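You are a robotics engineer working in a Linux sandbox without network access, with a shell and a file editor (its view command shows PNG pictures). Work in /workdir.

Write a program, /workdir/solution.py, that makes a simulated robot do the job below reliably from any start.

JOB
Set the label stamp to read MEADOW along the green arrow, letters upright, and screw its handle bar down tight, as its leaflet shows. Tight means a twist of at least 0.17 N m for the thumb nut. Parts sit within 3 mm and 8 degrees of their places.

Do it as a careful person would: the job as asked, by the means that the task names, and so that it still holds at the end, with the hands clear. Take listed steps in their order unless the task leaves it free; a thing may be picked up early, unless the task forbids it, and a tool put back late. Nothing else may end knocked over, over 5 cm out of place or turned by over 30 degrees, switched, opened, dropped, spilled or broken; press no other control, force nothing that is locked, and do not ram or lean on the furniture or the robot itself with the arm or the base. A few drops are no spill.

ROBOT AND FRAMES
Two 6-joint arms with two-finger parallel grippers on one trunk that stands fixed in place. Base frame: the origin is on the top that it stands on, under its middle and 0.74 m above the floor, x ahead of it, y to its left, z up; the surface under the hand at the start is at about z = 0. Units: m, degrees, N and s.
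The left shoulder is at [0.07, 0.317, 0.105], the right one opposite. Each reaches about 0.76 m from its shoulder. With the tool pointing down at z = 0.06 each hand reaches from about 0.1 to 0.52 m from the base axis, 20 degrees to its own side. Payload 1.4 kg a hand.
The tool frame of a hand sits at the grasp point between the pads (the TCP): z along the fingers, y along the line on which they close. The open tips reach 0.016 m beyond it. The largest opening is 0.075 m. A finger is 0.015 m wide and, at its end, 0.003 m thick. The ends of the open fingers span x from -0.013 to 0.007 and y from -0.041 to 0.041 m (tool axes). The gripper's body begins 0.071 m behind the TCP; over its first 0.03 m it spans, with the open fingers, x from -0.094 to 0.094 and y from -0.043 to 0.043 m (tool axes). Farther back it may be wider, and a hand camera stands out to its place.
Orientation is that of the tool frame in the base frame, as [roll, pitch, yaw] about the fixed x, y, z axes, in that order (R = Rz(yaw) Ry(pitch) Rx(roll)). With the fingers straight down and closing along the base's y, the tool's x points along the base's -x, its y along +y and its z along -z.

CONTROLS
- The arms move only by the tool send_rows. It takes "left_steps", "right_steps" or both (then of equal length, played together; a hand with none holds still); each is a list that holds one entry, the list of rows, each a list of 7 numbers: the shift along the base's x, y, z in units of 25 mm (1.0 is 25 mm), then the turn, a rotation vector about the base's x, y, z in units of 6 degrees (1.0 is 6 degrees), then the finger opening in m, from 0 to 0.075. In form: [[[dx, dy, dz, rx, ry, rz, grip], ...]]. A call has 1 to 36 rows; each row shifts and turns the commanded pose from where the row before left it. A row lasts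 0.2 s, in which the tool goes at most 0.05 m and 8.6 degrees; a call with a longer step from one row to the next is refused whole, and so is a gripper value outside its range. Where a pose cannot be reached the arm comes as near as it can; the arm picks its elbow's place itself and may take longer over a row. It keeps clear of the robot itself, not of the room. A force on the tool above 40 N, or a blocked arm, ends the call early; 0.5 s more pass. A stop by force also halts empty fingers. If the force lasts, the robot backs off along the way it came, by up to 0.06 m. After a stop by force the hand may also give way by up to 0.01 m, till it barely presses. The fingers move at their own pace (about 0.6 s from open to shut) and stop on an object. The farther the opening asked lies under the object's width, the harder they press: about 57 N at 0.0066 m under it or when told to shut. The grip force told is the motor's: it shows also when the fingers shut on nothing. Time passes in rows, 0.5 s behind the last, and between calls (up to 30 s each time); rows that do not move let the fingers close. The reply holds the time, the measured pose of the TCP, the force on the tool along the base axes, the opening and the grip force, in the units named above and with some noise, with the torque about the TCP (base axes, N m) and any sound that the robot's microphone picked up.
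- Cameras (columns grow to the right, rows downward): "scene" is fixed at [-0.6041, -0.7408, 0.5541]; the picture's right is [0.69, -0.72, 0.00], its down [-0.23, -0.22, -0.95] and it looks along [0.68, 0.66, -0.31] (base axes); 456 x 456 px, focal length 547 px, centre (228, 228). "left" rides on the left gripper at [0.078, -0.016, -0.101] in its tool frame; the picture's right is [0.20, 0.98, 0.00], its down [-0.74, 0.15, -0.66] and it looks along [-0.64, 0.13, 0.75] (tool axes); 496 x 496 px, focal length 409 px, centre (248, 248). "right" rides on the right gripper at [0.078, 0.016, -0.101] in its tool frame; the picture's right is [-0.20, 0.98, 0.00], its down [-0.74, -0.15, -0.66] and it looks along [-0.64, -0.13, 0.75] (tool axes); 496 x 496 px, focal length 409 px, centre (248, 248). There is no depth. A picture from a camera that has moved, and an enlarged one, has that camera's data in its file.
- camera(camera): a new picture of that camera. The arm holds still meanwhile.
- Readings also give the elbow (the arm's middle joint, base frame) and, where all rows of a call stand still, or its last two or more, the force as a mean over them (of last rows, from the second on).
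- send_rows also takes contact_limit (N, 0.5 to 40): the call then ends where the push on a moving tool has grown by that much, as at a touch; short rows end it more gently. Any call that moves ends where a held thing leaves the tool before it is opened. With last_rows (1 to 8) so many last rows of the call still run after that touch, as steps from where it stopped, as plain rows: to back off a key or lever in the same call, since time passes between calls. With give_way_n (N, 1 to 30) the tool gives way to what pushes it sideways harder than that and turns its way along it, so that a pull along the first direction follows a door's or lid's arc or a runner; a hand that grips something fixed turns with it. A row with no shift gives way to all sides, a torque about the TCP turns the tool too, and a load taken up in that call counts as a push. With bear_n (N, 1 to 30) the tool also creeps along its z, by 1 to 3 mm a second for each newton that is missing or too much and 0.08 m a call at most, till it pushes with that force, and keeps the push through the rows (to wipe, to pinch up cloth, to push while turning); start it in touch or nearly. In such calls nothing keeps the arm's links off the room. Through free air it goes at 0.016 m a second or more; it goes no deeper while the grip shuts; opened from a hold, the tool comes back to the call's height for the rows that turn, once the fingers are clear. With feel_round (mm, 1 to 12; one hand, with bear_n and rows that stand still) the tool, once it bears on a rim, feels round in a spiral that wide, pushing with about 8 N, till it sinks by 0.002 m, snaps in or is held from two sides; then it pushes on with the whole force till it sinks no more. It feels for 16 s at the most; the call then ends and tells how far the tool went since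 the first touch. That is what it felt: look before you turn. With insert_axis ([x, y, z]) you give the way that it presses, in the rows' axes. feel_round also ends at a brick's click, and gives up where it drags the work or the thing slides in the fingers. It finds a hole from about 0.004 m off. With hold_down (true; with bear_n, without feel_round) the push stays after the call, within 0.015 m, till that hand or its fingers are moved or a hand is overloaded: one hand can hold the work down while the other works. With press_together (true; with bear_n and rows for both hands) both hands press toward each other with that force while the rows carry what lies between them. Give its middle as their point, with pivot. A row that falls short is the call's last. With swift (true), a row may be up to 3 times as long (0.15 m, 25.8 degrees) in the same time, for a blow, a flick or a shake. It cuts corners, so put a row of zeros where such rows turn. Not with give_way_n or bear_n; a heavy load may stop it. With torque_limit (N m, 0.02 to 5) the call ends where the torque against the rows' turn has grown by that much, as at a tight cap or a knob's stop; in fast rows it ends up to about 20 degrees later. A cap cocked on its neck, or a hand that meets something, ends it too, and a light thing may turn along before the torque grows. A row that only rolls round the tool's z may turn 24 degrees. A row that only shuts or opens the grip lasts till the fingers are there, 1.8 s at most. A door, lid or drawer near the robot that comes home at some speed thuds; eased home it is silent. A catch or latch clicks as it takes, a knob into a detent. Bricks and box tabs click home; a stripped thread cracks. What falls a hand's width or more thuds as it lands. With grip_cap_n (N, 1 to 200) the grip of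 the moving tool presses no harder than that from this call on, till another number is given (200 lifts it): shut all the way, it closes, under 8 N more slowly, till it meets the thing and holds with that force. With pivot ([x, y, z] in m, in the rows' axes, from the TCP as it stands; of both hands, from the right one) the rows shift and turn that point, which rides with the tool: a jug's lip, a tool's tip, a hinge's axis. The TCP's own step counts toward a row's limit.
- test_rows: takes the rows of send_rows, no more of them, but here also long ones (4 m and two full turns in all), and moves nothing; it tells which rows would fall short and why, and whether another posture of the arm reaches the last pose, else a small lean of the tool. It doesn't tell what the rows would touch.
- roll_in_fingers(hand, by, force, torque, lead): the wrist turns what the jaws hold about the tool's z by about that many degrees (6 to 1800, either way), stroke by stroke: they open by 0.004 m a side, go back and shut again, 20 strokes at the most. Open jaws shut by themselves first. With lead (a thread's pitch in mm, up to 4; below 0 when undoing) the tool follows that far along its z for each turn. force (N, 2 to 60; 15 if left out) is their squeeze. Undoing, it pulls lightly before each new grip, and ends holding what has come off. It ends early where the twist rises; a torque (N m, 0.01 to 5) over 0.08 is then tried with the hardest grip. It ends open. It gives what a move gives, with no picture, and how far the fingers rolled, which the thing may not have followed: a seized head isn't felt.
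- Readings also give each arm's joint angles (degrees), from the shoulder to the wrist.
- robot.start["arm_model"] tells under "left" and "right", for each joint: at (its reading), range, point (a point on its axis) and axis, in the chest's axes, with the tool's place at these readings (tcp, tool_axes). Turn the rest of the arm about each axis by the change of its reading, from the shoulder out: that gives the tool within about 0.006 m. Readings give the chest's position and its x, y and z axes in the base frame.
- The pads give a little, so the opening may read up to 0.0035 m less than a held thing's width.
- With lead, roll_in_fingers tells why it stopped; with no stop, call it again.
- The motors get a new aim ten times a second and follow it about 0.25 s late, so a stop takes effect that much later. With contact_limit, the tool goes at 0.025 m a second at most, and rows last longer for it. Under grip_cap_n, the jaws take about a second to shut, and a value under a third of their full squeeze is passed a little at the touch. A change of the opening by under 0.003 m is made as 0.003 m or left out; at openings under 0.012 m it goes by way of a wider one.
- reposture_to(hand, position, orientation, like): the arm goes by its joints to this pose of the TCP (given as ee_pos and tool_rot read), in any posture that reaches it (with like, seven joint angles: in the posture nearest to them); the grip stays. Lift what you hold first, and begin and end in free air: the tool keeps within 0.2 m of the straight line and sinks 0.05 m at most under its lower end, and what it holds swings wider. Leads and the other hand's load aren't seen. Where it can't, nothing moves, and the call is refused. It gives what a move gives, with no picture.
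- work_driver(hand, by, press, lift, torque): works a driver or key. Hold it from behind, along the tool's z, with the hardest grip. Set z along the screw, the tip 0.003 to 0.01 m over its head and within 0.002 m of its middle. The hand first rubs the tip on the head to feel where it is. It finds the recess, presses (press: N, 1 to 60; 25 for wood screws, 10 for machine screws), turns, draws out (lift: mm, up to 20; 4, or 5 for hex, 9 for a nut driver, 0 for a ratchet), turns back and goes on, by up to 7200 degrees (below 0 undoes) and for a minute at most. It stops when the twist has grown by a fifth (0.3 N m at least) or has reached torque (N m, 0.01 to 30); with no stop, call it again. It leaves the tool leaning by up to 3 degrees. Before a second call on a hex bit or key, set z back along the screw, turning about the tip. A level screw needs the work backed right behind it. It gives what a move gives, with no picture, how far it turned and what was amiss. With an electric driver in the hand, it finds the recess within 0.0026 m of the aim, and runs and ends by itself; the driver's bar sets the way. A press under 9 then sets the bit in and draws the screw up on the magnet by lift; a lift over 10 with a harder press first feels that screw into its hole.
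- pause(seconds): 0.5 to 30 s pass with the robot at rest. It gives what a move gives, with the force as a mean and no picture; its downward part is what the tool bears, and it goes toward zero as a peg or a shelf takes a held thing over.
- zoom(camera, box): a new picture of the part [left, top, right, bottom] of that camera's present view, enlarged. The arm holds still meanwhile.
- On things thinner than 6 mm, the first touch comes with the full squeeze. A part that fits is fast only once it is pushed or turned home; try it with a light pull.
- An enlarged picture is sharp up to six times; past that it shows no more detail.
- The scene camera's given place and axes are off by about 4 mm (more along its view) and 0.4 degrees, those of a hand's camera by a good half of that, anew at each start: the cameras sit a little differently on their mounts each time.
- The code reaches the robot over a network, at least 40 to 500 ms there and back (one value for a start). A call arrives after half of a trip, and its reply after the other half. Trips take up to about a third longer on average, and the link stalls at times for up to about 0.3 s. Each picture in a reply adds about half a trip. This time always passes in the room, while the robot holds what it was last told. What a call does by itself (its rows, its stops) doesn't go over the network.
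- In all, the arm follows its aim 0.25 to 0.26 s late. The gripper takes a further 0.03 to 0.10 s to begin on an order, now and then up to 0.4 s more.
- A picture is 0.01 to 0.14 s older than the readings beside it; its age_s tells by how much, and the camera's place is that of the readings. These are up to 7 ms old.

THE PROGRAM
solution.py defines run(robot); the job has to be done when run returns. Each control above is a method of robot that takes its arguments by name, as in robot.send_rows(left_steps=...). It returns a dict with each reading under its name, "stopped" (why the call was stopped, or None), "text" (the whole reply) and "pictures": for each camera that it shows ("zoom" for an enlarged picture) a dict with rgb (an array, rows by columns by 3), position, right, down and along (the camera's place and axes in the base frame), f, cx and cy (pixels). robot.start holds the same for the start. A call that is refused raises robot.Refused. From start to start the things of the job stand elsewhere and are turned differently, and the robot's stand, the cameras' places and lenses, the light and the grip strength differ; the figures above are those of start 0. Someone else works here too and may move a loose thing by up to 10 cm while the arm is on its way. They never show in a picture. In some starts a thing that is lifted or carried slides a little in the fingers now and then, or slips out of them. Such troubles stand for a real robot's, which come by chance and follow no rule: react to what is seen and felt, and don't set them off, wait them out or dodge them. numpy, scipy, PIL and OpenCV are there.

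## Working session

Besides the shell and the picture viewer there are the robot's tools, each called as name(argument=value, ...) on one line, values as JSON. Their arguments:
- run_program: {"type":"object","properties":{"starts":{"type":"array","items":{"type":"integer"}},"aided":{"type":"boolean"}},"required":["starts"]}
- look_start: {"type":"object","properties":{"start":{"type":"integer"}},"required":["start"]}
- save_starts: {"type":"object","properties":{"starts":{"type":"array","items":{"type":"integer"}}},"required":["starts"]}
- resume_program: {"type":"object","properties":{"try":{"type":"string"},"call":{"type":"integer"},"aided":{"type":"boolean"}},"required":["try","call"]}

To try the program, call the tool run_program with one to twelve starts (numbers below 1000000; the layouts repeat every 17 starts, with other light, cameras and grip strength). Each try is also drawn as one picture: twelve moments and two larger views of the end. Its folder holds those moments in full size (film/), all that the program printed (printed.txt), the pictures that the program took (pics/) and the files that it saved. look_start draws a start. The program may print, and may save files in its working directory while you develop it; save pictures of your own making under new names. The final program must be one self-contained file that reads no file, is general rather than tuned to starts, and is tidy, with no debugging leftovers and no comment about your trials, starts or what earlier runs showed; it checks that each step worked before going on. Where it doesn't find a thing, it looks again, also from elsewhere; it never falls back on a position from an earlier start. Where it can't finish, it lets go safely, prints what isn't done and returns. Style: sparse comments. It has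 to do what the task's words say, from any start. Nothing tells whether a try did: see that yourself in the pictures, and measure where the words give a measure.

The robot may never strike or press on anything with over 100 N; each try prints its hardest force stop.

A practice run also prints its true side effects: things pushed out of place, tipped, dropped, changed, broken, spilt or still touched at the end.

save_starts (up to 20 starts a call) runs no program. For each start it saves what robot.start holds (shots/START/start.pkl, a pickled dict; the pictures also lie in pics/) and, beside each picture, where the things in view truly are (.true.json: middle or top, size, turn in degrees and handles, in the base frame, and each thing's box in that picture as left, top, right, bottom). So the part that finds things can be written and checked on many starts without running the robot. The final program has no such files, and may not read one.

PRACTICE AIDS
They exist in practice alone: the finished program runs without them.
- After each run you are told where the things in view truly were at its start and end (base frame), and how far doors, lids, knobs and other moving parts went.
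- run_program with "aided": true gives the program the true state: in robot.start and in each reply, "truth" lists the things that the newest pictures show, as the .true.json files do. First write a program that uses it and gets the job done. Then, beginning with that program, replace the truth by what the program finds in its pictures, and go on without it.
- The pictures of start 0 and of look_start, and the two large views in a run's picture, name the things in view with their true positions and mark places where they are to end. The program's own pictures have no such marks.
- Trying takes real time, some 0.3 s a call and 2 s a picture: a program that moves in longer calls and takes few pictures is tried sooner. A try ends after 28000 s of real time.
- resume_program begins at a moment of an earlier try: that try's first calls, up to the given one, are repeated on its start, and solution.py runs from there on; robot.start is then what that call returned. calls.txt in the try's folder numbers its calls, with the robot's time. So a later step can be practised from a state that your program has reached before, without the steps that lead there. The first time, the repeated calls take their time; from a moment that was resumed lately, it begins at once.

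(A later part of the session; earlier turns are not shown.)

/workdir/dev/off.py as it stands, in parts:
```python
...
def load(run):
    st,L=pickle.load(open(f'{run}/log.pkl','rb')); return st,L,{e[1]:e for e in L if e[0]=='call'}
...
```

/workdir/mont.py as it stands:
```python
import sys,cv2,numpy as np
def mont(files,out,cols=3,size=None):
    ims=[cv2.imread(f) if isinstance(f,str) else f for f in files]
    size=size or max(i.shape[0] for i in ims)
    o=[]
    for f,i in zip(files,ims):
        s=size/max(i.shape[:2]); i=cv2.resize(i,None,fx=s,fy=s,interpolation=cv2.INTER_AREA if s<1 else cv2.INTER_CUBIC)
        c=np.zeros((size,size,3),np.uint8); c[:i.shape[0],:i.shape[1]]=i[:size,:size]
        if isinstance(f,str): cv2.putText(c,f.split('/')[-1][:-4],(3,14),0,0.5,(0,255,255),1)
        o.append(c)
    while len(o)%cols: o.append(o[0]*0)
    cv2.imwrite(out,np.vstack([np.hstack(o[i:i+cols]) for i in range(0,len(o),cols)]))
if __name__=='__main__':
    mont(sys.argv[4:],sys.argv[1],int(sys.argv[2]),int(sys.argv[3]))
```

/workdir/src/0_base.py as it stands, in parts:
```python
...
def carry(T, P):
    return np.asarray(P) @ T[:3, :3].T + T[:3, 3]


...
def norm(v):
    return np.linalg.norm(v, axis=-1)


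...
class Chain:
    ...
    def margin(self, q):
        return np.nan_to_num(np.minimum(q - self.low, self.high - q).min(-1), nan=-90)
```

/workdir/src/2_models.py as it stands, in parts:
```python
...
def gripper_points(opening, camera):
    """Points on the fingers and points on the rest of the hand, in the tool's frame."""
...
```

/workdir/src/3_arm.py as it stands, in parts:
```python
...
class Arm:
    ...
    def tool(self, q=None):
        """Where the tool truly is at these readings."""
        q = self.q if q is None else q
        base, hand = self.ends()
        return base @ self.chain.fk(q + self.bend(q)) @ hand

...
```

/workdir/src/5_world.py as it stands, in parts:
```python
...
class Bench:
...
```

View /workdir/m1.png

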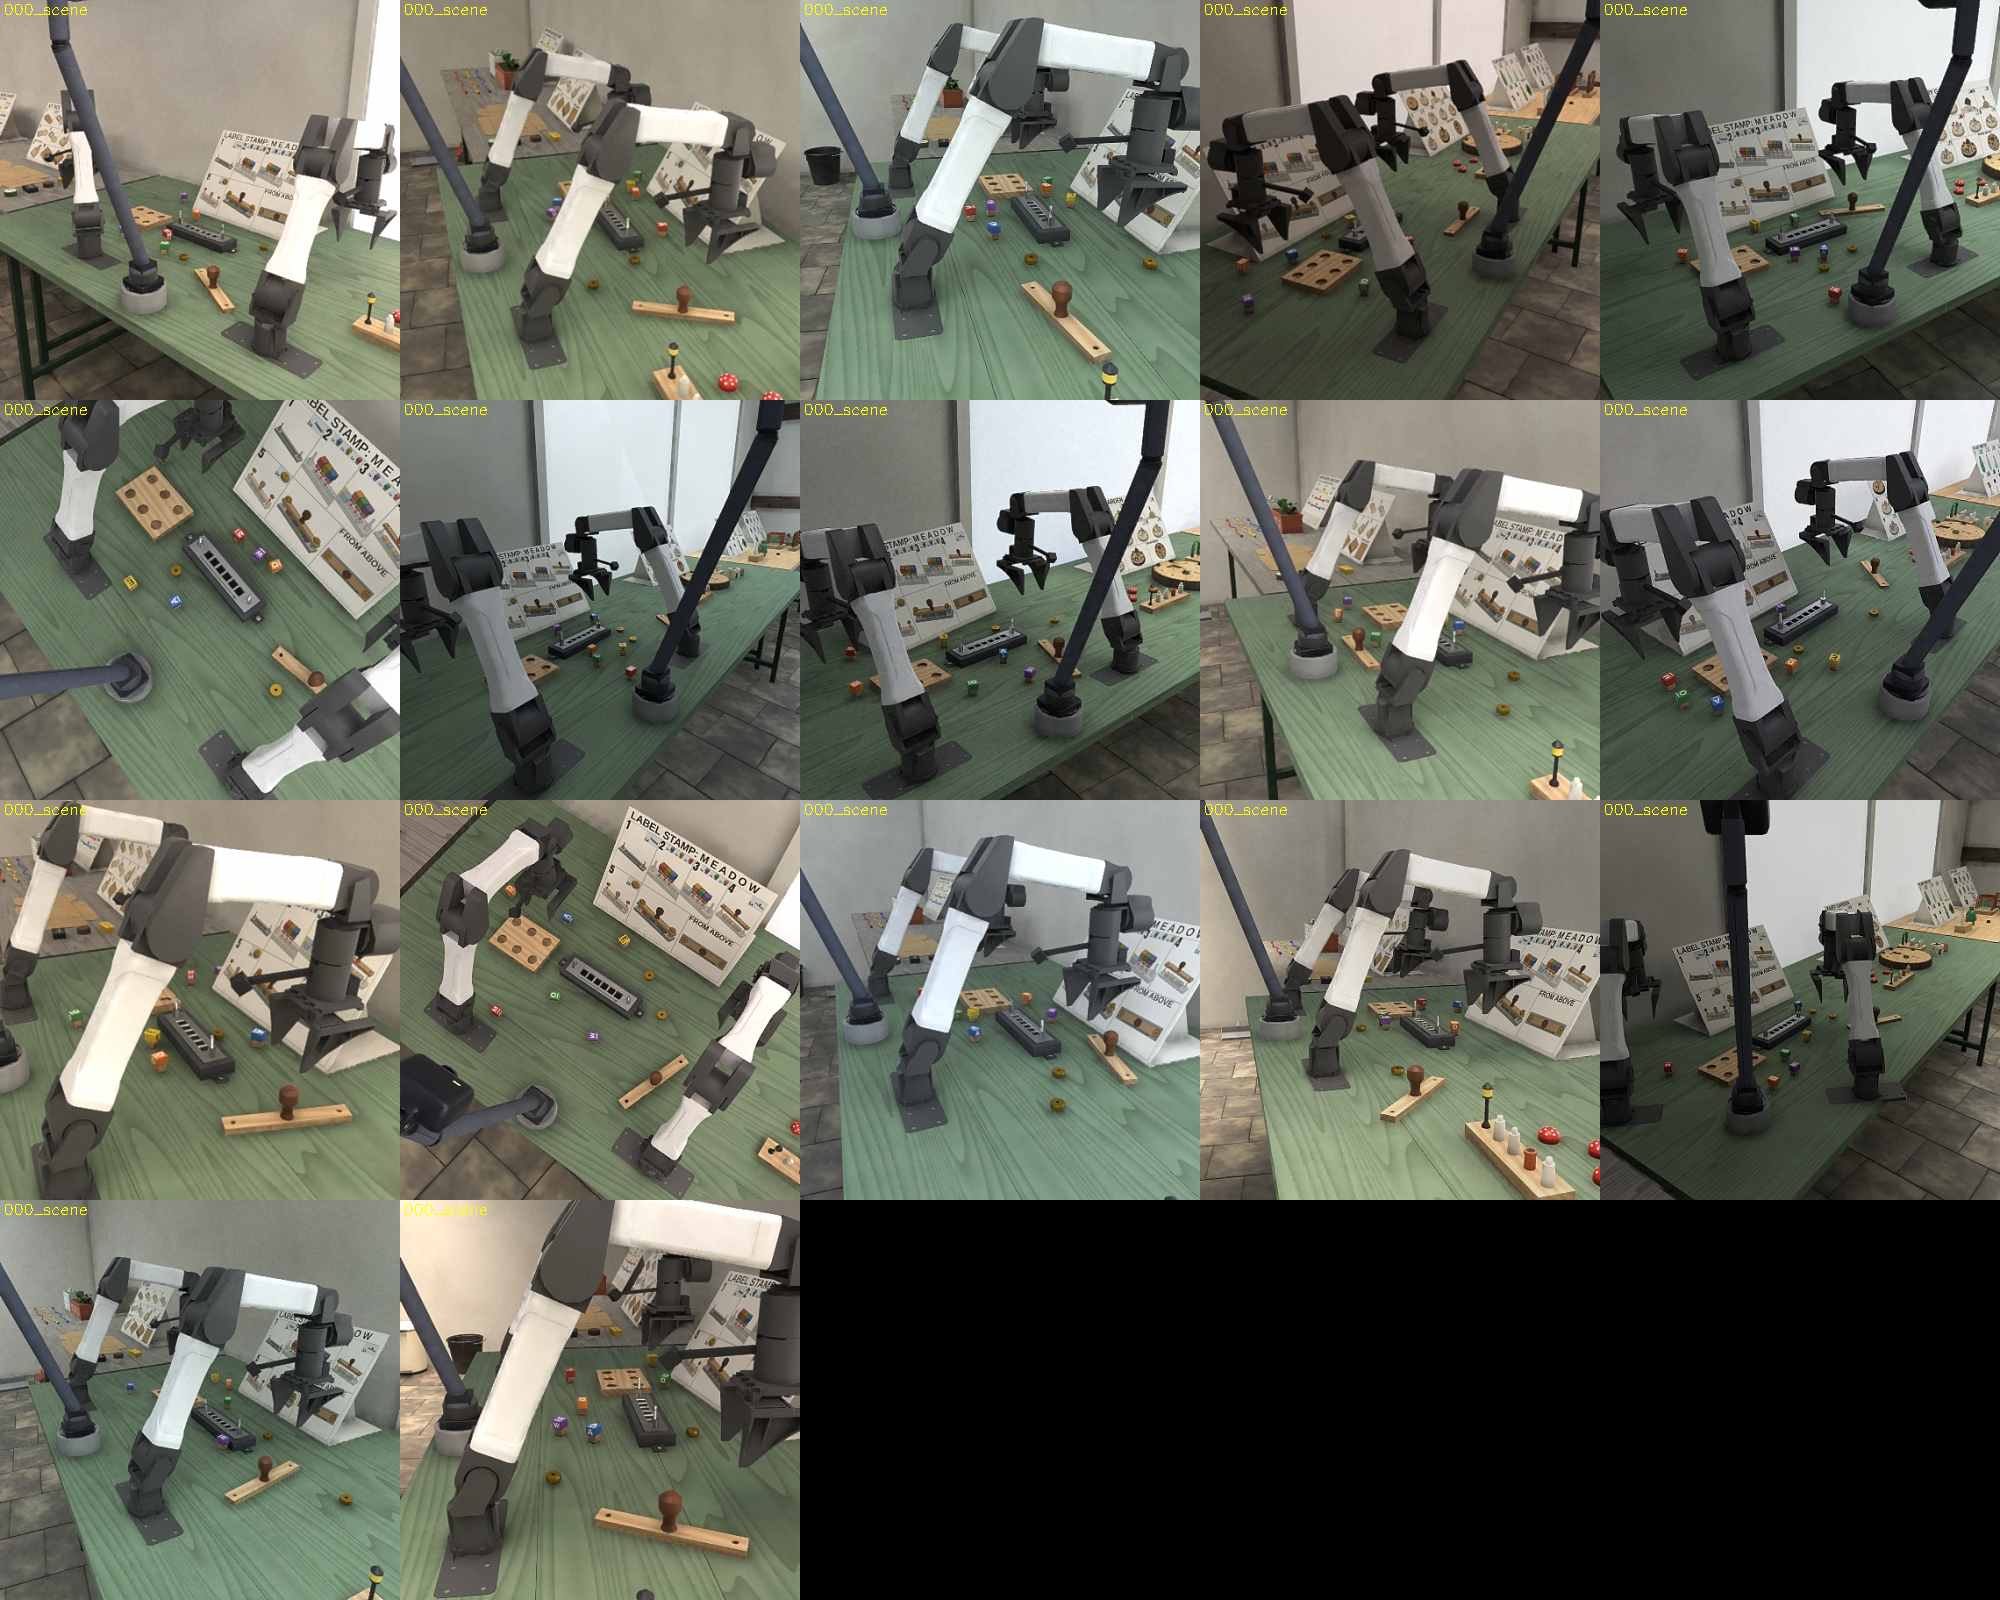

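```bash
cd /workdir && cat > t21.py <<'EOF'
exec(open('dev/off.py').read())
class R: start=pickle.load(open('shots/1/start.pkl','rb'))
b=Bench(R); a=b.arms[0]
print(a.chain.low,a.chain.high,a.q)
print(a.chain.points,a.chain.tcp)
import itertools
for sh,el,wp in itertools.product((-40,-20,0,20),(-30,-10,10,30),(-30,-15,0,15)):
    q=np.array([0,sh,el,wp,0,0.])
    if a.chain.margin(q)<2: continue
    T=a.tool(q); C=T@a.mount
    P=carry(T,np.vstack(gripper_points(.075,a.mount[:3,3])))
    print(q[1:4],'tcp',(T[:3,3]-a.chain.base).round(2),'cam',(C[:3,3]-a.chain.base).round(2),'look',round(np.degrees(np.arctan2(C[0,2],-C[2,2]))),'low',P[:,2].min().round(2),'far',(P[:,0].max()-a.chain.base[0]).round(2))
EOF
python3 t21.py
```

```text
[-173.  -88.  -88. -178.  -88. -118.] [148. 118.  85.  -2.  88. 118.] [ -0.58  25.01 -13.26 -11.36  -0.81   1.08]
[[0.06 0.3  0.06]
 [0.08 0.3  0.1 ]
 [0.08 0.3  0.37]
 [0.32 0.3  0.43]
 [0.32 0.3  0.36]
 [0.32 0.3  0.36]] [0.28 0.3  0.19]
[-40. -30. -30.] tcp [0.12 0.   0.56] cam [ 0.04 -0.02  0.46] look 140 low 0.44 far 0.14
[-40. -30. -15.] tcp [0.11 0.   0.49] cam [ 0.01 -0.02  0.42] look 125 low 0.41 far 0.13
[-40. -10. -30.] tcp [0.19 0.   0.45] cam [ 0.08 -0.02  0.39] look 120 low 0.37 far 0.21
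[-40. -10. -15.] tcp [0.16 0.   0.39] cam [ 0.04 -0.02  0.36] look 105 low 0.35 far 0.18
[-40.  10. -30.] tcp [0.22 0.   0.32] cam [ 0.09 -0.02  0.31] look 100 low 0.29 far 0.24
[-40.  10. -15.] tcp [0.17 0.   0.28] cam [ 0.04 -0.02  0.3 ] look 85 low 0.26 far 0.19
[-40.  30. -30.] tcp [0.2 0.  0.2] cam [ 0.08 -0.02  0.22] look 80 low 0.18 far 0.23
[-40.  30. -15.] tcp [0.14 0.   0.17] cam [ 0.03 -0.02  0.23] look 65 low 0.15 far 0.2
[-20. -30. -30.] tcp [0.27 0.   0.49] cam [ 0.16 -0.02  0.43] look 120 low 0.42 far 0.29
[-20. -30. -15.] tcp [0.24 0.   0.44] cam [ 0.12 -0.02  0.41] look 105 low 0.39 far 0.26
[-20. -10. -30.] tcp [0.3  0.   0.37] cam [ 0.17 -0.02  0.35] look 100 low 0.34 far 0.31
[-20. -10. -15.] tcp [0.25 0.   0.33] cam [ 0.12 -0.02  0.34] look 85 low 0.31 far 0.27
[-20.  10. -30.] tcp [0.28 0.   0.24] cam [ 0.16 -0.02  0.27] look 80 low 0.23 far 0.31
[-20.  10. -15.] tcp [0.22 0.   0.22] cam [ 0.11 -0.02  0.28] look 65 low 0.2 far 0.28
[-20.  30. -30.] tcp [0.22 0.   0.13] cam [ 0.11 -0.02  0.2 ] look 60 low 0.11 far 0.29
[-20.  30. -15.] tcp [0.16 0.   0.13] cam [ 0.07 -0.02  0.22] look 45 low 0.11 far 0.25
[  0. -30. -30.] tcp [0.39 0.   0.39] cam [ 0.26 -0.02  0.37] look 100 low 0.35 far 0.41
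[  0. -30. -15.] tcp [0.34 0.   0.34] cam [ 0.21 -0.02  0.36] look 85 low 0.33 far 0.36
[  0. -10. -30.] tcp [0.37 0.   0.26] cam [ 0.25 -0.02  0.28] look 80 low 0.24 far 0.4
[  0. -10. -15.] tcp [0.31 0.   0.23] cam [ 0.2  -0.02  0.29] look 65 low 0.22 far 0.37
[  0.  10. -30.] tcp [0.31 0.   0.14] cam [ 0.2  -0.02  0.21] look 60 low 0.13 far 0.38
[  0.  10. -15.] tcp [0.25 0.   0.14] cam [ 0.16 -0.02  0.24] look 45 low 0.13 far 0.34
[  0.  30. -30.] tcp [0.22 0.   0.06] cam [ 0.14 -0.02  0.16] look 40 low 0.04 far 0.31
[  0.  30. -15.] tcp [0.16 0.   0.08] cam [ 0.11 -0.02  0.2 ] look 25 low 0.06 far 0.3
[ 20. -30. -30.] tcp [0.46 0.   0.24] cam [ 0.34 -0.02  0.27] look 80 low 0.23 far 0.49
[ 20. -30. -15.] tcp [0.4  0.   0.22] cam [ 0.29 -0.02  0.28] look 65 low 0.2 far 0.46
[ 20. -10. -30.] tcp [0.4  0.   0.13] cam [ 0.29 -0.02  0.2 ] look 60 low 0.11 far 0.47
[ 20. -10. -15.] tcp [0.34 0.   0.13] cam [ 0.25 -0.02  0.22] look 45 low 0.11 far 0.43
[ 20.  10. -30.] tcp [0.31 0.   0.04] cam [ 0.23 -0.02  0.14] look 40 low 0.03 far 0.4
[ 20.  10. -15.] tcp [0.25 0.   0.06] cam [ 0.2  -0.02  0.18] look 25 low 0.04 far 0.39
[ 20.  30. -30.] tcp [ 0.19  0.   -0.01] cam [ 0.15 -0.02  0.11] look 20 low -0.02 far 0.34
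[ 20.  30. -15.] tcp [0.14 0.   0.03] cam [ 0.13 -0.02  0.16] look 5 low 0.02 far 0.33
```

```bash
cd /workdir && cut -c1-170 runs/012_start2/printed.txt | head -120; cut -c1-170 runs/011_start2/printed.txt | head -70
```

```text
[1 0s] [([0.353, -0.125, 0.065], -157.0)]
[2 348s] cmd 0 got -2.4 F [0.3, 0.5, 0.9] T [-0.01, 0.04, -0.02] w 0.0322 0.0 []
[3 352s] cmd -90 got -91.9 F [2.7, 1.9, -0.2] T [0.01, 0.03, 0.02] w 0.0322 0.1 []
[4 354s] cmd -90 got -91.9 F [3.0, 2.0, 0.1] T [0.0, 0.02, -0.08] w 0.0322 0.0 []
[5 356s] cmd -90 got -92.5 F [2.7, 0.3, -0.4] T [0.02, 0.11, -0.02] w 0.0242 12.2 []
[5 356s] GRIP 10
[6 358s] cmd -87.5 got -92.2 F [2.0, 0.0, 0.2] T [0.03, 0.01, 0.09] w 0.0242 11.8 []
[7 359s] cmd -85.0 got -89.8 F [1.4, -0.7, -0.9] T [-0.03, 0.02, 0.15] w 0.0243 12.6 []
[8 361s] cmd -82.5 got -87.6 F [0.9, -1.1, -0.1] T [-0.04, 0.01, 0.19] w 0.0243 12.6 []
[9 361s] [([0.351, -0.125, 0.065], -161.0)]
[10 363s] cmd -80.0 got -85.2 F [-1.0, -1.6, -0.5] T [-0.04, -0.03, 0.17] w 0.0243 12.5 []
[11 365s] cmd -77.5 got -83.0 F [-1.6, -2.3, 0.0] T [-0.05, -0.03, 0.16] w 0.0243 13.0 []
[12 366s] cmd -75.0 got -80.1 F [-1.9, -2.4, 0.2] T [-0.06, -0.06, 0.12] w 0.0245 13.8 []
[13 366s] [([0.351, -0.124, 0.066], -164.0)]
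[14 368s] cmd -72.5 got -77.8 F [-0.4, -3.6, -4.0] T [-0.05, -0.03, 0.14] w 0.0245 13.5 []
[15 370s] cmd -70.0 got -75.0 F [-1.1, -3.1, -2.8] T [-0.05, -0.05, 0.16] w 0.0243 12.5 []
[16 372s] cmd -67.5 got -72.7 F [-1.3, -2.3, -3.8] T [-0.03, -0.05, 0.13] w 0.0243 13.0 []
[17 372s] [([0.351, -0.124, 0.066], -165.0)]
[18 374s] cmd -65.0 got -69.8 F [-1.2, -2.6, -3.6] T [-0.02, -0.05, 0.08] w 0.0242 11.4 []
[19 375s] cmd -62.5 got -67.1 F [-2.2, -2.2, -3.1] T [-0.05, -0.03, 0.07] w 0.024 10.5 []
[20 377s] cmd -60.0 got -64.6 F [-1.6, -2.2, -3.0] T [0.0, -0.02, 0.06] w 0.024 10.0 []
[21 377s] [([0.351, -0.124, 0.068], -165.0)]
[22 379s] cmd -68.0 got -69.5 F [-0.2, 0.4, -1.2] T [-0.03, 0.0, -0.14] w 0.024 11.0 []
[23 379s] [([0.352, -0.124, 0.068], -161.0)]
[24 381s] cmd -68.0 got -70.3 F [0.8, 0.0, 0.3] T [0.0, -0.01, -0.02] w 0.032 0.0 []
[25 384s] cmd -68.0 got -70.4 F [0.9, -0.2, -0.3] T [0.0, -0.04, -0.07] w 0.0238 15.5 []
[25 384s] GRIP 20
[26 385s] cmd -65.5 got -69.8 F [0.4, -1.4, 0.3] T [0.0, 0.05, 0.07] w 0.0238 16.0 []
[27 387s] cmd -63.0 got -67.8 F [0.8, -0.9, -0.5] T [-0.02, -0.01, 0.08] w 0.0237 17.8 []
[28 389s] cmd -60.5 got -65.6 F [-0.1, -2.9, -0.5] T [-0.01, -0.01, 0.11] w 0.0237 17.4 []
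[29 389s] [([0.351, -0.124, 0.065], -162.0)]
[30 391s] cmd -58.0 got -63.3 F [-1.4, -2.8, 0.5] T [-0.01, -0.01, 0.17] w 0.0237 17.9 []
[31 393s] cmd -55.5 got -61.1 F [-2.8, -3.4, -0.2] T [0.0, -0.04, 0.16] w 0.0237 17.4 []
[32 394s] cmd -53.0 got -58.6 F [-1.2, -2.7, 0.6] T [-0.02, -0.01, 0.17] w 0.0237 18.2 []
[33 394s] [([0.351, -0.124, 0.065], -166.0)]
[34 396s] cmd -50.5 got -56.0 F [-1.8, -2.7, -0.4] T [-0.02, -0.04, 0.19] w 0.0237 18.2 []
[35 398s] cmd -48.0 got -54.0 F [-2.5, -2.6, -0.3] T [-0.08, -0.05, 0.21] w 0.0237 16.9 []
[36 400s] cmd -45.5 got -51.2 F [-2.1, -3.0, -0.7] T [0.01, -0.05, 0.21] w 0.0237 17.5 []
[37 400s] [([0.351, -0.124, 0.064], -170.0)]
[38 402s] cmd -43.0 got -48.9 F [-1.9, -1.7, -0.2] T [-0.03, -0.03, 0.22] w 0.0238 18.7 []
[39 403s] cmd -40.5 got -46.0 F [-1.6, -2.7, 0.2] T [-0.03, -0.07, 0.18] w 0.0238 18.6 []
[40 405s] cmd -38.0 got -43.3 F [-3.4, -2.6, 0.3] T [-0.03, 0.0, 0.19] w 0.0238 17.6 []
[41 405s] [([0.351, -0.125, 0.064], -171.0)]
[42 407s] cmd -46.0 got -47.8 F [-0.9, 0.2, 0.3] T [0.04, 0.04, -0.09] w 0.0235 16.6 []
[43 407s] [([0.353, -0.124, 0.064], -171.0)]
[44 410s] cmd -46.0 got -48.5 F [-0.9, -1.7, -0.2] T [0.02, -0.02, -0.04] w 0.0325 0.1 []
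[45 412s] cmd -46.0 got -48.7 F [-0.8, -1.6, 0.5] T [-0.01, -0.03, -0.03] w 0.023 32.9 []
[45 412s] GRIP 35
[46 414s] cmd -43.5 got -48.3 F [-1.8, -2.0, 0.5] T [0.0, -0.07, 0.12] w 0.023 33.7 []
[47 415s] cmd -41.0 got -46.8 F [-0.4, -2.4, 0.7] T [0.03, 0.0, 0.23] w 0.023 33.3 []
[48 417s] cmd -38.5 got -42.7 F [-3.0, -2.4, 0.2] T [0.04, -0.06, 0.0] w 0.0221 32.2 []
[49 417s] [([0.352, -0.125, 0.064], -172.0)]
[50 420s] cmd -36.0 got -40.5 F [-2.4, -2.7, 0.4] T [-0.01, -0.01, 0.04] w 0.0211 34.1 []
[51 422s] cmd -33.5 got -38.5 F [-3.7, -2.5, 0.7] T [-0.05, -0.09, 0.16] w 0.021 33.4 []
[52 424s] STOPPED send_rows stopped in row 4 (right hand): the held thing left the tool; the commanded pose is now the measured one
[52 424s] cmd -31.0 got -35.0 F [-0.8, -0.2, -0.5] T [0.0, -0.02, 0.03] w 0.0 45.8 ['stopped in row 4 (right hand): the held thing left the tool; the commanded pose is no
[53 424s] [([0.353, -0.124, 0.064], -172.0)]
[54 426s] cmd -28.5 got -33.2 F [-0.8, -0.5, -0.1] T [0.01, 0.04, 0.06] w 0.0 45.9 []
[55 428s] cmd -26.0 got -31.1 F [-2.0, -0.2, -0.3] T [0.0, -0.06, 0.01] w 0.0 46.1 []
[56 429s] cmd -23.5 got -28.6 F [-1.6, -0.6, -1.1] T [0.0, -0.04, 0.01] w 0.0 46.3 []
[57 429s] [([0.353, -0.124, 0.064], -172.0)]
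[58 431s] cmd -21.0 got -26.0 F [-1.9, -0.7, -0.9] T [-0.03, -0.05, 0.02] w 0.0 45.9 []
[59 433s] cmd -18.5 got -23.5 F [-0.8, -0.3, -0.7] T [-0.03, 0.0, 0.02] w 0.0 45.6 []
[60 435s] cmd -16.0 got -21.0 F [-1.0, 0.7, -0.8] T [-0.02, 0.0, 0.04] w 0.0 45.5 []
[61 435s] [([0.353, -0.124, 0.064], -172.0)]
[62 437s] cmd -24.0 got -27.1 F [-1.2, -0.7, -0.1] T [-0.01, 0.0, -0.05] w 0.0 45.7 []
[63 437s] [([0.353, -0.124, 0.064], -172.0)]
[64 439s] cmd -24.0 got -27.2 F [-3.3, -2.4, -1.9] T [-0.02, -0.06, -0.03] w 0.032 0.1 []
[65 441s] cmd -24.0 got -27.4 F [-1.6, -1.8, -1.8] T [-0.02, -0.01, 0.0] w 0.0 45.7 []
[65 441s] GRIP 57
[66 443s] cmd -21.5 got -26.3 F [-1.6, -0.8, -0.5] T [0.0, -0.02, 0.01] w 0.0 47.0 []
[67 444s] cmd -19.0 got -24.0 F [-1.3, -0.9, -0.9] T [0.01, 0.0, 0.03] w 0.0 46.4 []
[68 446s] cmd -16.5 got -21.5 F [-2.6, -1.4, -0.8] T [-0.02, 0.0, 0.0] w 0.0 45.8 []
[69 446s] [([0.353, -0.124, 0.064], -172.0)]
[70 448s] cmd -14.0 got -19.0 F [-2.6, -1.7, -0.7] T [-0.02, 0.05, 0.01] w 0.0 45.4 []
[71 450s] cmd -11.5 got -16.5 F [-3.4, -1.4, -1.4] T [0.02, -0.03, 0.0] w 0.0 46.1 []
[72 451s] cmd -9.0 got -13.9 F [-1.3, 0.0, -0.2] T [-0.04, -0.04, 0.01] w 0.0 46.9 []
[73 451s] [([0.353, -0.124, 0.064], -172.0)]
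[74 453s] cmd -6.5 got -11.9 F [-1.9, -0.9, -0.9] T [-0.02, 0.0, 0.02] w 0.0 46.4 []
[75 455s] cmd -4.0 got -9.3 F [-1.6, -1.0, 0.0] T [0.02, -0.04, 0.0] w 0.0 46.1 []
[76 456s] cmd -1.5 got -6.8 F [-2.8, -1.8, -1.0] T [-0.02, 0.01, 0.03] w 0.0 46.1 []
[77 456s] [([0.353, -0.124, 0.064], -172.0)]
[78 459s] cmd 1.0 got -4.1 F [-1.8, 0.3, -0.1] T [-0.06, 0.02, 0.02] w 0.0 46.2 []
[79 460s] cmd 3.5 got -1.6 F [-1.3, -0.9, -0.7] T [-0.06, 0.01, 0.01] w 0.0 45.6 []
[80 462s] cmd 6.0 got 0.9 F [-2.5, -1.1, -0.6] T [0.01, -0.06, 0.02] w 0.0 45.7 []
[81 462s] [([0.353, -0.124, 0.064], -172.0)]
[82 464s] cmd -2.0 got -5.1 F [-1.4, -1.4, -0.4] T [0.01, 0.01, -0.05] w 0.0 46.6 []
[83 464s] [([0.353, -0.124, 0.064], -172.0)]
[1 249s] reaim [-0.09 -0.01  0.12 -0.09  0.11  0.09]
[2 249s] [ 38.73  10.6   11.59 -26.45   2.24  96.92] [([0.352, -0.126, 0.071], -151.0)]
[3 252s] q [ 23.64  13.76   8.28 -25.53   2.44 -78.67] lag [ 15.09  -3.16   3.31  -0.92  -0.2  -21.33] p [0.3498, -0.1184, 0.0866] F [1.5, -0.8, 2.0] T [0.05, -0.11, 0.02
[4 252s] [([0.352, -0.125, 0.07], 14.0)]
[5 255s] q [ 38.14  11.5   11.02 -26.     1.95  93.95] lag [ 0.59 -0.9   0.57 -0.45  0.29  6.05] p [0.3507, -0.1203, 0.0841] F [2.4, 0.7, -0.8] T [0.03, 0.0, 0.02] w 0.03
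[6 257s] q [ 38.28  11.35  11.6  -26.37   2.    99.51] lag [ 0.45 -0.75 -0.01 -0.08  0.24  0.49] p [0.3522, -0.1172, 0.0826] F [2.7, 1.0, 0.0] T [0.01, -0.01, -0.08] w 0.
[7 260s] q [ 24.    14.26   8.52 -25.58   2.88 -79.13] lag [ 14.73  -3.66   3.07  -0.87  -0.65 -20.87] p [0.3474, -0.1157, 0.0832] F [2.9, 0.1, 0.3] T [0.08, -0.1, 0.04] 
[8 260s] [([0.352, -0.125, 0.069], 180.0)]
[9 264s] q [ 38.15  11.46  11.03 -26.06   1.87  94.14] lag [ 0.58 -0.86  0.56 -0.39  0.37  5.86] p [0.3511, -0.1202, 0.0844] F [2.5, 0.9, 1.5] T [-0.01, -0.02, 0.0] w 0.0
[10 265s] q [ 38.23  11.31  11.41 -26.17   1.8   99.48] lag [ 0.5  -0.71  0.18 -0.28  0.44  0.52] p [0.3528, -0.1179, 0.0838] F [1.9, 0.4, 1.2] T [-0.08, 0.11, -0.03] w 0
[11 269s] q [ 24.18  14.25   8.33 -25.41   2.85 -79.81] lag [ 14.55  -3.65   3.26  -1.04  -0.62 -20.19] p [0.3475, -0.1145, 0.0841] F [2.1, 1.3, 1.2] T [-0.01, -0.01, 0.0
[12 269s] [([0.352, -0.126, 0.069], -4.0)]
[13 272s] q [ 38.27  11.5   11.29 -26.11   1.7   96.65] lag [ 0.46 -0.9   0.31 -0.34  0.54  3.35] p [0.3516, -0.1193, 0.0832] F [2.6, 1.9, -0.2] T [0.0, 0.01, -0.02] w 0.
[14 274s] q [ 38.4   11.41  11.65 -26.41   1.78  99.41] lag [ 0.33 -0.81 -0.06 -0.04  0.46  0.59] p [0.3521, -0.1172, 0.0822] F [2.9, 1.1, 0.3] T [-0.02, 0.02, -0.04] w 0
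[15 277s] q [ 24.    14.43   8.43 -25.45   3.02 -79.63] lag [ 14.73  -3.83   3.16  -1.    -0.78 -20.37] p [0.3474, -0.1152, 0.0828] F [1.6, -0.1, 0.7] T [0.03, -0.04, 0.0
[16 277s] [([0.352, -0.125, 0.068], 177.0)]
[17 281s] q [ 38.07  11.42  11.09 -26.09   1.77  94.12] lag [ 0.66 -0.82  0.5  -0.36  0.47  5.88] p [0.3514, -0.1209, 0.0844] F [2.0, 0.9, 1.7] T [-0.03, -0.04, -0.01] w 
[18 283s] q [ 38.17  11.39  11.24 -26.09   1.71  99.64] lag [ 0.56 -0.79  0.35 -0.36  0.53  0.36] p [0.3536, -0.118, 0.0842] F [2.8, 0.0, 0.9] T [-0.01, 0.06, -0.02] w 0.
[19 286s] q [ 24.1   14.17   8.36 -25.49   3.12 -79.16] lag [ 14.63  -3.57   3.23  -0.96  -0.88 -20.84] p [0.3472, -0.1144, 0.0846] F [1.3, 0.3, 1.9] T [0.07, -0.09, 0.03
[20 286s] [([0.353, -0.126, 0.068], -16.0)]
[21 290s] q [ 38.26  11.37  11.3  -26.16   1.65  94.05] lag [ 0.47 -0.77  0.29 -0.29  0.58  5.95] p [0.3504, -0.1207, 0.0838] F [1.9, 1.5, 1.1] T [-0.01, -0.02, -0.03] w 
[22 291s] q [ 38.23  11.41  11.32 -26.1    1.69  99.58] lag [ 0.5  -0.81  0.27 -0.35  0.55  0.42] p [0.3531, -0.118, 0.0837] F [2.7, 0.2, 1.1] T [-0.04, 0.06, -0.01] w 0.
[23 295s] q [ 24.1   14.3    8.26 -25.43   3.01 -78.94] lag [ 14.63  -3.7    3.34  -1.02  -0.78 -21.06] p [0.3474, -0.1147, 0.0842] F [1.0, 1.9, 1.7] T [0.0, -0.1, 0.03] 
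[24 295s] [([0.353, -0.126, 0.067], 160.0)]
[25 298s] q [ 38.19  11.48  11.23 -26.11   1.64  93.92] lag [ 0.54 -0.88  0.36 -0.35  0.6   6.08] p [0.3506, -0.1211, 0.0835] F [2.1, 0.5, 0.3] T [-0.03, -0.01, 0.01] w 0
[26 300s] q [ 38.16  11.43  11.35 -26.14   1.69  99.66] lag [ 0.57 -0.83  0.24 -0.32  0.54  0.34] p [0.3534, -0.1183, 0.0835] F [2.8, 1.0, -0.1] T [-0.02, 0.04, -0.04] w 
[27 303s] q [ 24.05  14.08   8.64 -25.76   3.23 -79.22] lag [ 14.68  -3.48   2.96  -0.69  -1.   -20.78] p [0.3471, -0.1144, 0.084] F [1.6, -0.2, 2.3] T [0.0, -0.03, 0.01]
[28 303s] [([0.352, -0.126, 0.067], -28.0)]
[29 307s] q [ 38.25  11.59  10.92 -25.95   1.53  96.87] lag [ 0.48 -0.99  0.67 -0.5   0.71  3.13] p [0.3529, -0.119, 0.0845] F [1.8, 0.9, 0.1] T [-0.05, 0.02, -0.01] w 0.
[30 308s] q [ 38.22  11.64  11.09 -25.91   1.65  99.6 ] lag [ 0.51 -1.04  0.5  -0.55  0.58  0.4 ] p [0.3534, -0.118, 0.0834] F [2.5, 0.0, 1.6] T [0.03, -0.01, -0.06] w 0.
[31 312s] q [ 23.96  14.03   8.55 -25.54   3.1  -81.11] lag [ 14.77  -3.43   3.04  -0.92  -0.86 -18.89] p [0.3483, -0.1146, 0.0846] F [0.6, 0.8, 1.2] T [0.05, -0.09, 0.03
[32 312s] [([0.353, -0.126, 0.066], 152.0)]
[33 315s] q [ 38.22  11.35  11.21 -26.16   1.46  94.  ] lag [ 0.51 -0.75  0.39 -0.29  0.78  6.  ] p [0.3512, -0.1211, 0.0845] F [2.0, 1.4, 0.8] T [-0.01, -0.03, 0.04] w 0
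[34 317s] q [ 38.32  11.26  11.36 -26.1    1.61  99.6 ] lag [ 0.41 -0.66  0.23 -0.35  0.63  0.4 ] p [0.3529, -0.1178, 0.0844] F [2.7, 1.1, 1.2] T [-0.04, 0.05, -0.06] w 0
[35 320s] q [ 24.01  14.23   8.22 -25.42   3.03 -78.96] lag [ 14.72  -3.63   3.37  -1.03  -0.79 -21.04] p [0.3478, -0.115, 0.0848] F [0.8, 0.8, 2.0] T [0.05, -0.1, 0.03] 
[36 320s] [([0.353, -0.126, 0.066], -28.0)]
[37 324s] q [ 38.3   11.25  11.39 -26.36   1.45  93.72] lag [ 0.43 -0.65  0.2  -0.09  0.79  6.28] p [0.3508, -0.1209, 0.0842] F [1.8, 1.9, 1.3] T [-0.02, -0.02, 0.01] w 0
[38 325s] q [ 38.29  11.12  11.81 -26.63   1.53  99.43] lag [ 0.44 -0.52 -0.22  0.18  0.71  0.57] p [0.3531, -0.1182, 0.0833] F [2.9, -0.9, -0.3] T [-0.01, 0.02, -0.06] w
[39 329s] q [ 24.03  14.37   8.27 -25.1    3.29 -81.78] lag [ 14.7   -3.77   3.32  -1.35  -1.05 -18.22] p [0.3477, -0.1137, 0.0841] F [1.7, 1.2, 1.0] T [0.06, -0.1, 0.03]
[40 329s] [([0.352, -0.125, 0.065], 152.0)]
[41 333s] q [ 38.08  11.26  11.42 -26.35   1.87  94.1 ] lag [ 0.65 -0.66  0.18 -0.1   0.36  5.9 ] p [0.3508, -0.1209, 0.0838] F [1.8, 1.4, 1.0] T [0.01, 0.01, 0.02] w 0.0
[42 335s] q [ 38.25  11.15  11.55 -26.34   1.83  99.56] lag [ 0.48 -0.55  0.04 -0.11  0.4   0.44] p [0.3528, -0.1176, 0.0841] F [2.4, 1.5, 0.5] T [-0.03, 0.08, -0.08] w 0
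[43 338s] q [ 23.97  14.04   8.5  -25.55   2.99 -79.62] lag [ 14.76  -3.44   3.09  -0.9   -0.76 -20.38] p [0.3477, -0.1153, 0.0846] F [1.1, -0.4, 1.9] T [0.04, -0.06, 0.0
[44 338s] [([0.352, -0.126, 0.065], -41.0)]
[45 342s] q [ 38.13  11.28  11.19 -26.05   1.76  94.06] lag [ 0.6  -0.68  0.4  -0.4   0.47  5.94] p [0.3507, -0.121, 0.0847] F [2.2, 1.1, 1.0] T [-0.03, 0.0, 0.02] w 0.03
[46 343s] q [ 38.2   11.27  11.39 -26.11   1.8   99.51] lag [ 0.53 -0.67  0.2  -0.34  0.44  0.49] p [0.3528, -0.1181, 0.0841] F [3.3, 0.9, 0.6] T [-0.01, 0.03, -0.03] w 0
[47 346s] STOPPED send_rows stopped in row 7 (right hand): the torque grew by the amount asked; the commanded pose is now the measured one
[47 346s] q [ 29.01  21.13  -1.58 -23.18   2.64 -15.31] lag [  9.72 -10.53  13.17  -3.27  -0.4  -84.69] p [0.3471, -0.1188, 0.0839] F [-0.6, 0.8, -1.1] T [-0.07, 0.0, -0.
[48 346s] [([0.353, -0.125, 0.065], -157.0)]
[48 346s] t: 345.9
left_ee_pos: [0.2064, 0.5106, 0.2048]
left_tool_rot: [179.7, 10.1, -124.8]
left_contact_force: [-0.3, 0.0, 0.4]
left_wrist_torque: [-0.01, -0.01, -0.01]
left_grip_width: 0.075
left_grasp_force: 0.1
left_joint angles: [-55.0, -0.3, 0.0, 85.5, 84.7, 90.4, 0.2]
left_elbow: [0.0711, 0.3152, 0.369]
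right_ee_pos: [0.3471, -0.1188, 0.0839]
right_tool_rot: [176.5, 2.8, -166.3]
right_contact_force: [-0.6, 0.8, -1.1]
right_wrist_torque: [-0.07, 0.0, -0.05]
right_grip_width: 0.0243
right_grasp_force: 11.6
right_joint angles: [29.0, 21.2, 0.0, 88.4, 66.8, 87.3, 15.3]
right_elbow: [0.1611, -0.2442, 0.351]
right joints allow a turn about the tool's z of: [110.0, -130.0]
chest position: [-0.0, 0.0, 0.1049]
chest axes: [[1.0, 0.0, 0.0], [0.0, 1.0, 0.0], [0.0, 0.0, 1.0]]
stopped in row 7 (right hand): the torque grew by the amount asked; the commanded pose is now the measured one
```

```bash
cd /workdir && cat > t21.py <<'EOF'
exec(open('dev/off.py').read())
class R: start=pickle.load(open('shots/1/start.pkl','rb'))
b=Bench(R); a=b.arms[0]
import itertools
for (sh,el),(yaw,roll) in itertools.product(((-25,25),(-5,-8),(0,-2),(20,-28),(35,-45)),((0,0),(15,50),(-15,50),(25,100),(-25,100))):
    q=np.array([0,sh,el,-5,yaw,roll])
    T=a.tool(q); C=T@a.mount
    P=carry(T,np.vstack(gripper_points(.075,a.mount[:3,3])))
    d=C[:3,:3]@[0,-.25,1]; hit=C[:3,3]-d*C[2,3]/d[2]
    print(q[1:],'tcp',(T[:3,3]-a.chain.base).round(2),'cam',(C[:3,3]-a.chain.base).round(2),'inc',round(np.degrees(np.arccos(-d[2]/norm(d)))),'hit',(hit-a.chain.base).round(2),'low',P[:,2].min().round(2),'far',(P[:,0].max()-a.chain.base[0]).round(2))
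EOF
python3 t21.py; python3 - <<'EOF'
import json,glob
for f in glob.glob('/workdir/shots/12/**/*.true.json',recursive=True):
    T=json.load(open(f)); T=T if isinstance(T,list) else list(T.values())[0]
    for t in T:
        if 'block' in t['name'] or 'leaflet' in t['name']: print(f[-25:],t)
EOF
grep -n -i "block" runs/013_start1/*.txt | head
```

```text
[-25  25  -5   0   0] tcp [0.13 0.   0.16] cam [ 0.04 -0.02  0.25] inc 32 hit [0.2  0.01 0.  ] low 0.14 far 0.22
[-25  25  -5  15  50] tcp [0.15 0.01 0.16] cam [ 0.1  -0.08  0.23] inc 43 hit [ 0.19  0.11 -0.  ] low 0.14 far 0.25
[-25  25  -5 -15  50] tcp [ 0.14 -0.08  0.18] cam [ 0.1  -0.12  0.29] inc 20 hit [ 0.19 -0.07  0.  ] low 0.15 far 0.25
[-25  25  -5  25 100] tcp [0.18 0.03 0.16] cam [ 0.21 -0.08  0.22] inc 50 hit [0.17 0.19 0.  ] low 0.14 far 0.24
[-25  25  -5 -25 100] tcp [ 0.18 -0.11  0.2 ] cam [ 0.2  -0.14  0.32] inc 5 hit [ 0.17 -0.13  0.  ] low 0.18 far 0.24
[-5 -8 -5  0  0] tcp [0.25 0.   0.24] cam [ 0.15 -0.02  0.31] inc 45 hit [0.45 0.02 0.  ] low 0.22 far 0.32
[-5 -8 -5 15 50] tcp [0.27 0.01 0.24] cam [ 0.21 -0.08  0.3 ] inc 49 hit [0.41 0.2  0.  ] low 0.22 far 0.35
[ -5  -8  -5 -15  50] tcp [ 0.27 -0.08  0.26] cam [ 0.19 -0.12  0.36] inc 32 hit [ 0.4  -0.05  0.  ] low 0.23 far 0.35
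[ -5  -8  -5  25 100] tcp [0.3  0.03 0.25] cam [ 0.31 -0.08  0.32] inc 49 hit [0.33 0.29 0.  ] low 0.22 far 0.35
[ -5  -8  -5 -25 100] tcp [ 0.29 -0.11  0.29] cam [ 0.28 -0.14  0.41] inc 8 hit [ 0.34 -0.13  0.  ] low 0.26 far 0.34
[ 0 -2 -5  0  0] tcp [0.25 0.   0.19] cam [ 0.16 -0.02  0.28] inc 34 hit [0.35 0.02 0.  ] low 0.18 far 0.33
[ 0 -2 -5 15 50] tcp [0.26 0.01 0.19] cam [ 0.22 -0.08  0.27] inc 43 hit [0.33 0.14 0.  ] low 0.17 far 0.36
[  0  -2  -5 -15  50] tcp [ 0.26 -0.08  0.21] cam [ 0.21 -0.12  0.32] inc 21 hit [ 0.32 -0.06  0.  ] low 0.18 far 0.36
[  0  -2  -5  25 100] tcp [0.3  0.03 0.2 ] cam [ 0.32 -0.08  0.26] inc 50 hit [0.29 0.23 0.  ] low 0.17 far 0.35
[  0  -2  -5 -25 100] tcp [ 0.3  -0.11  0.23] cam [ 0.31 -0.14  0.36] inc 3 hit [ 0.29 -0.13  0.  ] low 0.21 far 0.35
[ 20 -28  -5   0   0] tcp [0.36 0.   0.2 ] cam [ 0.26 -0.02  0.28] inc 40 hit [0.49 0.02 0.  ] low 0.19 far 0.43
[ 20 -28  -5  15  50] tcp [0.37 0.01 0.2 ] cam [ 0.32 -0.08  0.27] inc 46 hit [0.47 0.16 0.  ] low 0.19 far 0.46
[ 20 -28  -5 -15  50] tcp [ 0.37 -0.08  0.22] cam [ 0.3  -0.12  0.32] inc 27 hit [ 0.46 -0.06  0.  ] low 0.19 far 0.46
[ 20 -28  -5  25 100] tcp [0.41 0.03 0.21] cam [ 0.42 -0.08  0.28] inc 49 hit [0.41 0.24 0.  ] low 0.18 far 0.45
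[ 20 -28  -5 -25 100] tcp [ 0.4  -0.11  0.25] cam [ 0.4  -0.14  0.37] inc 3 hit [ 0.42 -0.13  0.  ] low 0.22 far 0.45
[ 35 -45  -5   0   0] tcp [0.42 0.   0.18] cam [ 0.32 -0.02  0.26] inc 42 hit [0.55 0.02 0.  ] low 0.16 far 0.5
[ 35 -45  -5  15  50] tcp [0.44 0.01 0.18] cam [ 0.38 -0.08  0.25] inc 47 hit [0.53 0.14 0.  ] low 0.16 far 0.52
[ 35 -45  -5 -15  50] tcp [ 0.43 -0.08  0.2 ] cam [ 0.37 -0.12  0.3 ] inc 29 hit [ 0.52 -0.06  0.  ] low 0.17 far 0.52
[ 35 -45  -5  25 100] tcp [0.47 0.03 0.19] cam [ 0.49 -0.08  0.26] inc 49 hit [0.49 0.22 0.  ] low 0.16 far 0.52
[ 35 -45  -5 -25 100] tcp [ 0.46 -0.11  0.23] cam [ 0.46 -0.14  0.35] inc 5 hit [ 0.49 -0.13  0.  ] low 0.2 far 0.51Traceback (most recent call last):
  File "<stdin>", line 4, in <module>
TypeError: 'float' object is not iterable
```

```bash
cd /workdir && python3 - <<'EOF'
import json,glob
for f in glob.glob('/workdir/shots/12/**/*scene.true.json',recursive=True):
    T=json.load(open(f)); 
    for k,v in T.items():
        if isinstance(v,list):
            for t in v: print(t)
        else: print(k,v)
for s in range(17):
    for f in glob.glob(f'/workdir/shots/{s}/**/*scene.true.json',recursive=True):
        T=json.load(open(f)); L=[v for v in T.values() if isinstance(v,list)][0]
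        print(s,[(t['name'][:9],t['centre'],t.get('yaw')) for t in L if t['name'] in('stamp leaflet','stamp frame','letter holder')])
EOF
```

```text
time_s 0.0
{'name': 'letter block', 'centre': [0.176, 0.205, 0.017], 'size': [0.02, 0.024, 0.034], 'yaw': 129.0, 'tilt': 0, 'foot_top_z': [0.0, 0.034], 'box': [134, 213, 140, 224]}
{'name': 'letter block', 'centre': [0.263, -0.014, 0.017], 'size': [0.02, 0.024, 0.034], 'yaw': -140.0, 'tilt': 0, 'foot_top_z': [0.0, 0.034], 'box': [191, 236, 204, 254]}
{'name': 'letter block', 'centre': [0.228, -0.129, 0.017], 'size': [0.02, 0.024, 0.034], 'yaw': 17.0, 'tilt': 0, 'foot_top_z': [0.0, 0.034], 'box': [192, 257, 206, 277]}
{'name': 'letter block', 'centre': [0.443, 0.042, 0.017], 'size': [0.02, 0.024, 0.034], 'yaw': 22.0, 'tilt': 0, 'foot_top_z': [0.0, 0.034], 'box': [253, 219, 265, 235]}
{'name': 'letter block', 'centre': [0.228, 0.022, 0.01], 'size': [0.02, 0.024, 0.034], 'yaw': 21.0, 'tilt': 90, 'foot_top_z': [0.0, 0.02], 'box': [174, 239, 186, 252]}
{'name': 'letter block', 'centre': [0.448, -0.097, 0.017], 'size': [0.02, 0.024, 0.034], 'yaw': 131.0, 'tilt': 0, 'foot_top_z': [0.0, 0.034], 'box': [281, 237, 293, 255]}
{'name': 'handle bar', 'centre': [0.463, -0.318, 0.032], 'size': [0.2, 0.03, 0.064], 'yaw': -103.0, 'tilt': 0, 'foot_top_z': [0.0, 0.064], 'box': [326, 262, 385, 325]}
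{'name': 'thumb nut', 'centre': [0.33, -0.339, 0.007], 'size': [0.024, 0.024, 0.014], 'yaw': -121.0, 'tilt': 0, 'foot_top_z': [0.0, 0.014], 'box': [287, 305, 303, 318]}
{'name': 'thumb nut', 'centre': [0.275, -0.431, 0.007], 'size': [0.024, 0.024, 0.014], 'yaw': -32.0, 'tilt': 0, 'foot_top_z': [0.0, 0.014], 'box': [285, 340, 303, 355]}
{'name': 'stamp frame', 'centre': [0.352, -0.14, 0.044], 'size': [0.2, 0.044, 0.055], 'yaw': -90.0, 'tilt': 0, 'foot_top_z': [0.016, 0.071], 'box': [229, 223, 290, 279]}
{'name': 'letter holder', 'centre': [0.333, 0.099, 0.009], 'size': [0.156, 0.116, 0.018], 'yaw': -93.0, 'tilt': 0, 'foot_top_z': [0.0, 0.018], 'box': [181, 214, 240, 245]}
{'name': 'stamp leaflet', 'centre': [0.617, -0.17, 0.133], 'size': [0.42, 0.193, 0.265], 'yaw': -92.0, 'tilt': 0, 'foot_top_z': [0.0, 0.265], 'box': [288, 134, 456, 305]}
{'name': 'coir tablet', 'centre': [0.317, 0.67, 0.01], 'size': [0.044, 0.044, 0.019], 'yaw': -90.0, 'tilt': 0, 'foot_top_z': [0.0, 0.019], 'box': [146, 176, 154, 183]}
{'name': 'charcoal carton', 'centre': [0.237, 0.665, 0.01], 'size': [0.06, 0.04, 0.02], 'yaw': -96.0, 'tilt': 0, 'foot_top_z': [0.0, 0.02], 'box': [124, 177, 137, 187]}
0 [('letter ho', [0.337, 0.405, 0.009], -90.0)]
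1 [('letter ho', [0.337, 0.305, 0.009], -90.0), ('stamp fra', [0.352, 0.06, 0.044], -90.0), ('stamp lea', [0.629, 0.065, 0.133], -89.0)]
2 [('letter ho', [0.337, 0.205, 0.009], -90.0), ('stamp fra', [0.352, -0.04, 0.044], -90.0), ('stamp lea', [0.615, -0.042, 0.133], -88.0)]
3 [('letter ho', [0.337, 0.205, 0.009], -90.0), ('stamp fra', [0.352, -0.04, 0.044], -90.0), ('stamp lea', [0.591, 0.013, 0.133], -93.0)]
4 [('letter ho', [0.337, 0.155, 0.009], -90.0), ('stamp fra', [0.352, -0.09, 0.044], -90.0), ('stamp lea', [0.619, -0.123, 0.133], -86.0)]
5 [('letter ho', [0.287, 0.305, 0.009], -90.0), ('stamp fra', [0.302, 0.06, 0.044], -90.0), ('stamp lea', [0.56, 0.014, 0.133], -89.0)]
6 [('stamp fra', [0.352, -0.14, 0.044], -90.0), ('letter ho', [0.337, 0.105, 0.009], -90.0), ('stamp lea', [0.629, -0.182, 0.133], -90.0)]
7 [('letter ho', [0.337, 0.155, 0.009], -90.0), ('stamp fra', [0.352, -0.09, 0.044], -90.0), ('stamp lea', [0.608, -0.058, 0.133], -80.0)]
8 [('letter ho', [0.287, 0.255, 0.009], -90.0), ('stamp lea', [0.562, 0.064, 0.133], -88.0), ('stamp fra', [0.302, 0.01, 0.044], -90.0)]
9 [('letter ho', [0.337, 0.155, 0.009], -90.0), ('stamp fra', [0.352, -0.09, 0.044], -90.0), ('stamp lea', [0.567, 0.002, 0.133], -88.0)]
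10 [('letter ho', [0.337, 0.205, 0.009], -90.0), ('stamp fra', [0.352, -0.04, 0.044], -90.0), ('stamp lea', [0.612, -0.011, 0.133], -87.0)]
11 [('letter ho', [0.337, 0.305, 0.009], -90.0), ('stamp fra', [0.352, 0.06, 0.044], -90.0), ('stamp lea', [0.637, 0.014, 0.133], -91.0)]
12 [('stamp fra', [0.352, -0.14, 0.044], -90.0), ('letter ho', [0.333, 0.099, 0.009], -93.0), ('stamp lea', [0.617, -0.17, 0.133], -92.0)]
13 [('letter ho', [0.337, 0.155, 0.009], -90.0), ('stamp fra', [0.352, -0.09, 0.044], -90.0), ('stamp lea', [0.631, -0.149, 0.133], -86.0)]
14 [('stamp fra', [0.419, -0.133, 0.044], -45.0), ('letter ho', [0.235, 0.03, 0.009], -45.0), ('stamp lea', [0.648, 0.007, 0.133], -48.0)]
15 [('letter ho', [0.337, 0.155, 0.009], -90.0), ('stamp fra', [0.352, -0.09, 0.044], -90.0), ('stamp lea', [0.64, -0.082, 0.133], -91.0)]
16 [('letter ho', [0.337, 0.305, 0.009], -90.0), ('stamp lea', [0.602, 0.158, 0.133], -79.0), ('stamp fra', [0.352, 0.06, 0.044], -90.0)]
```

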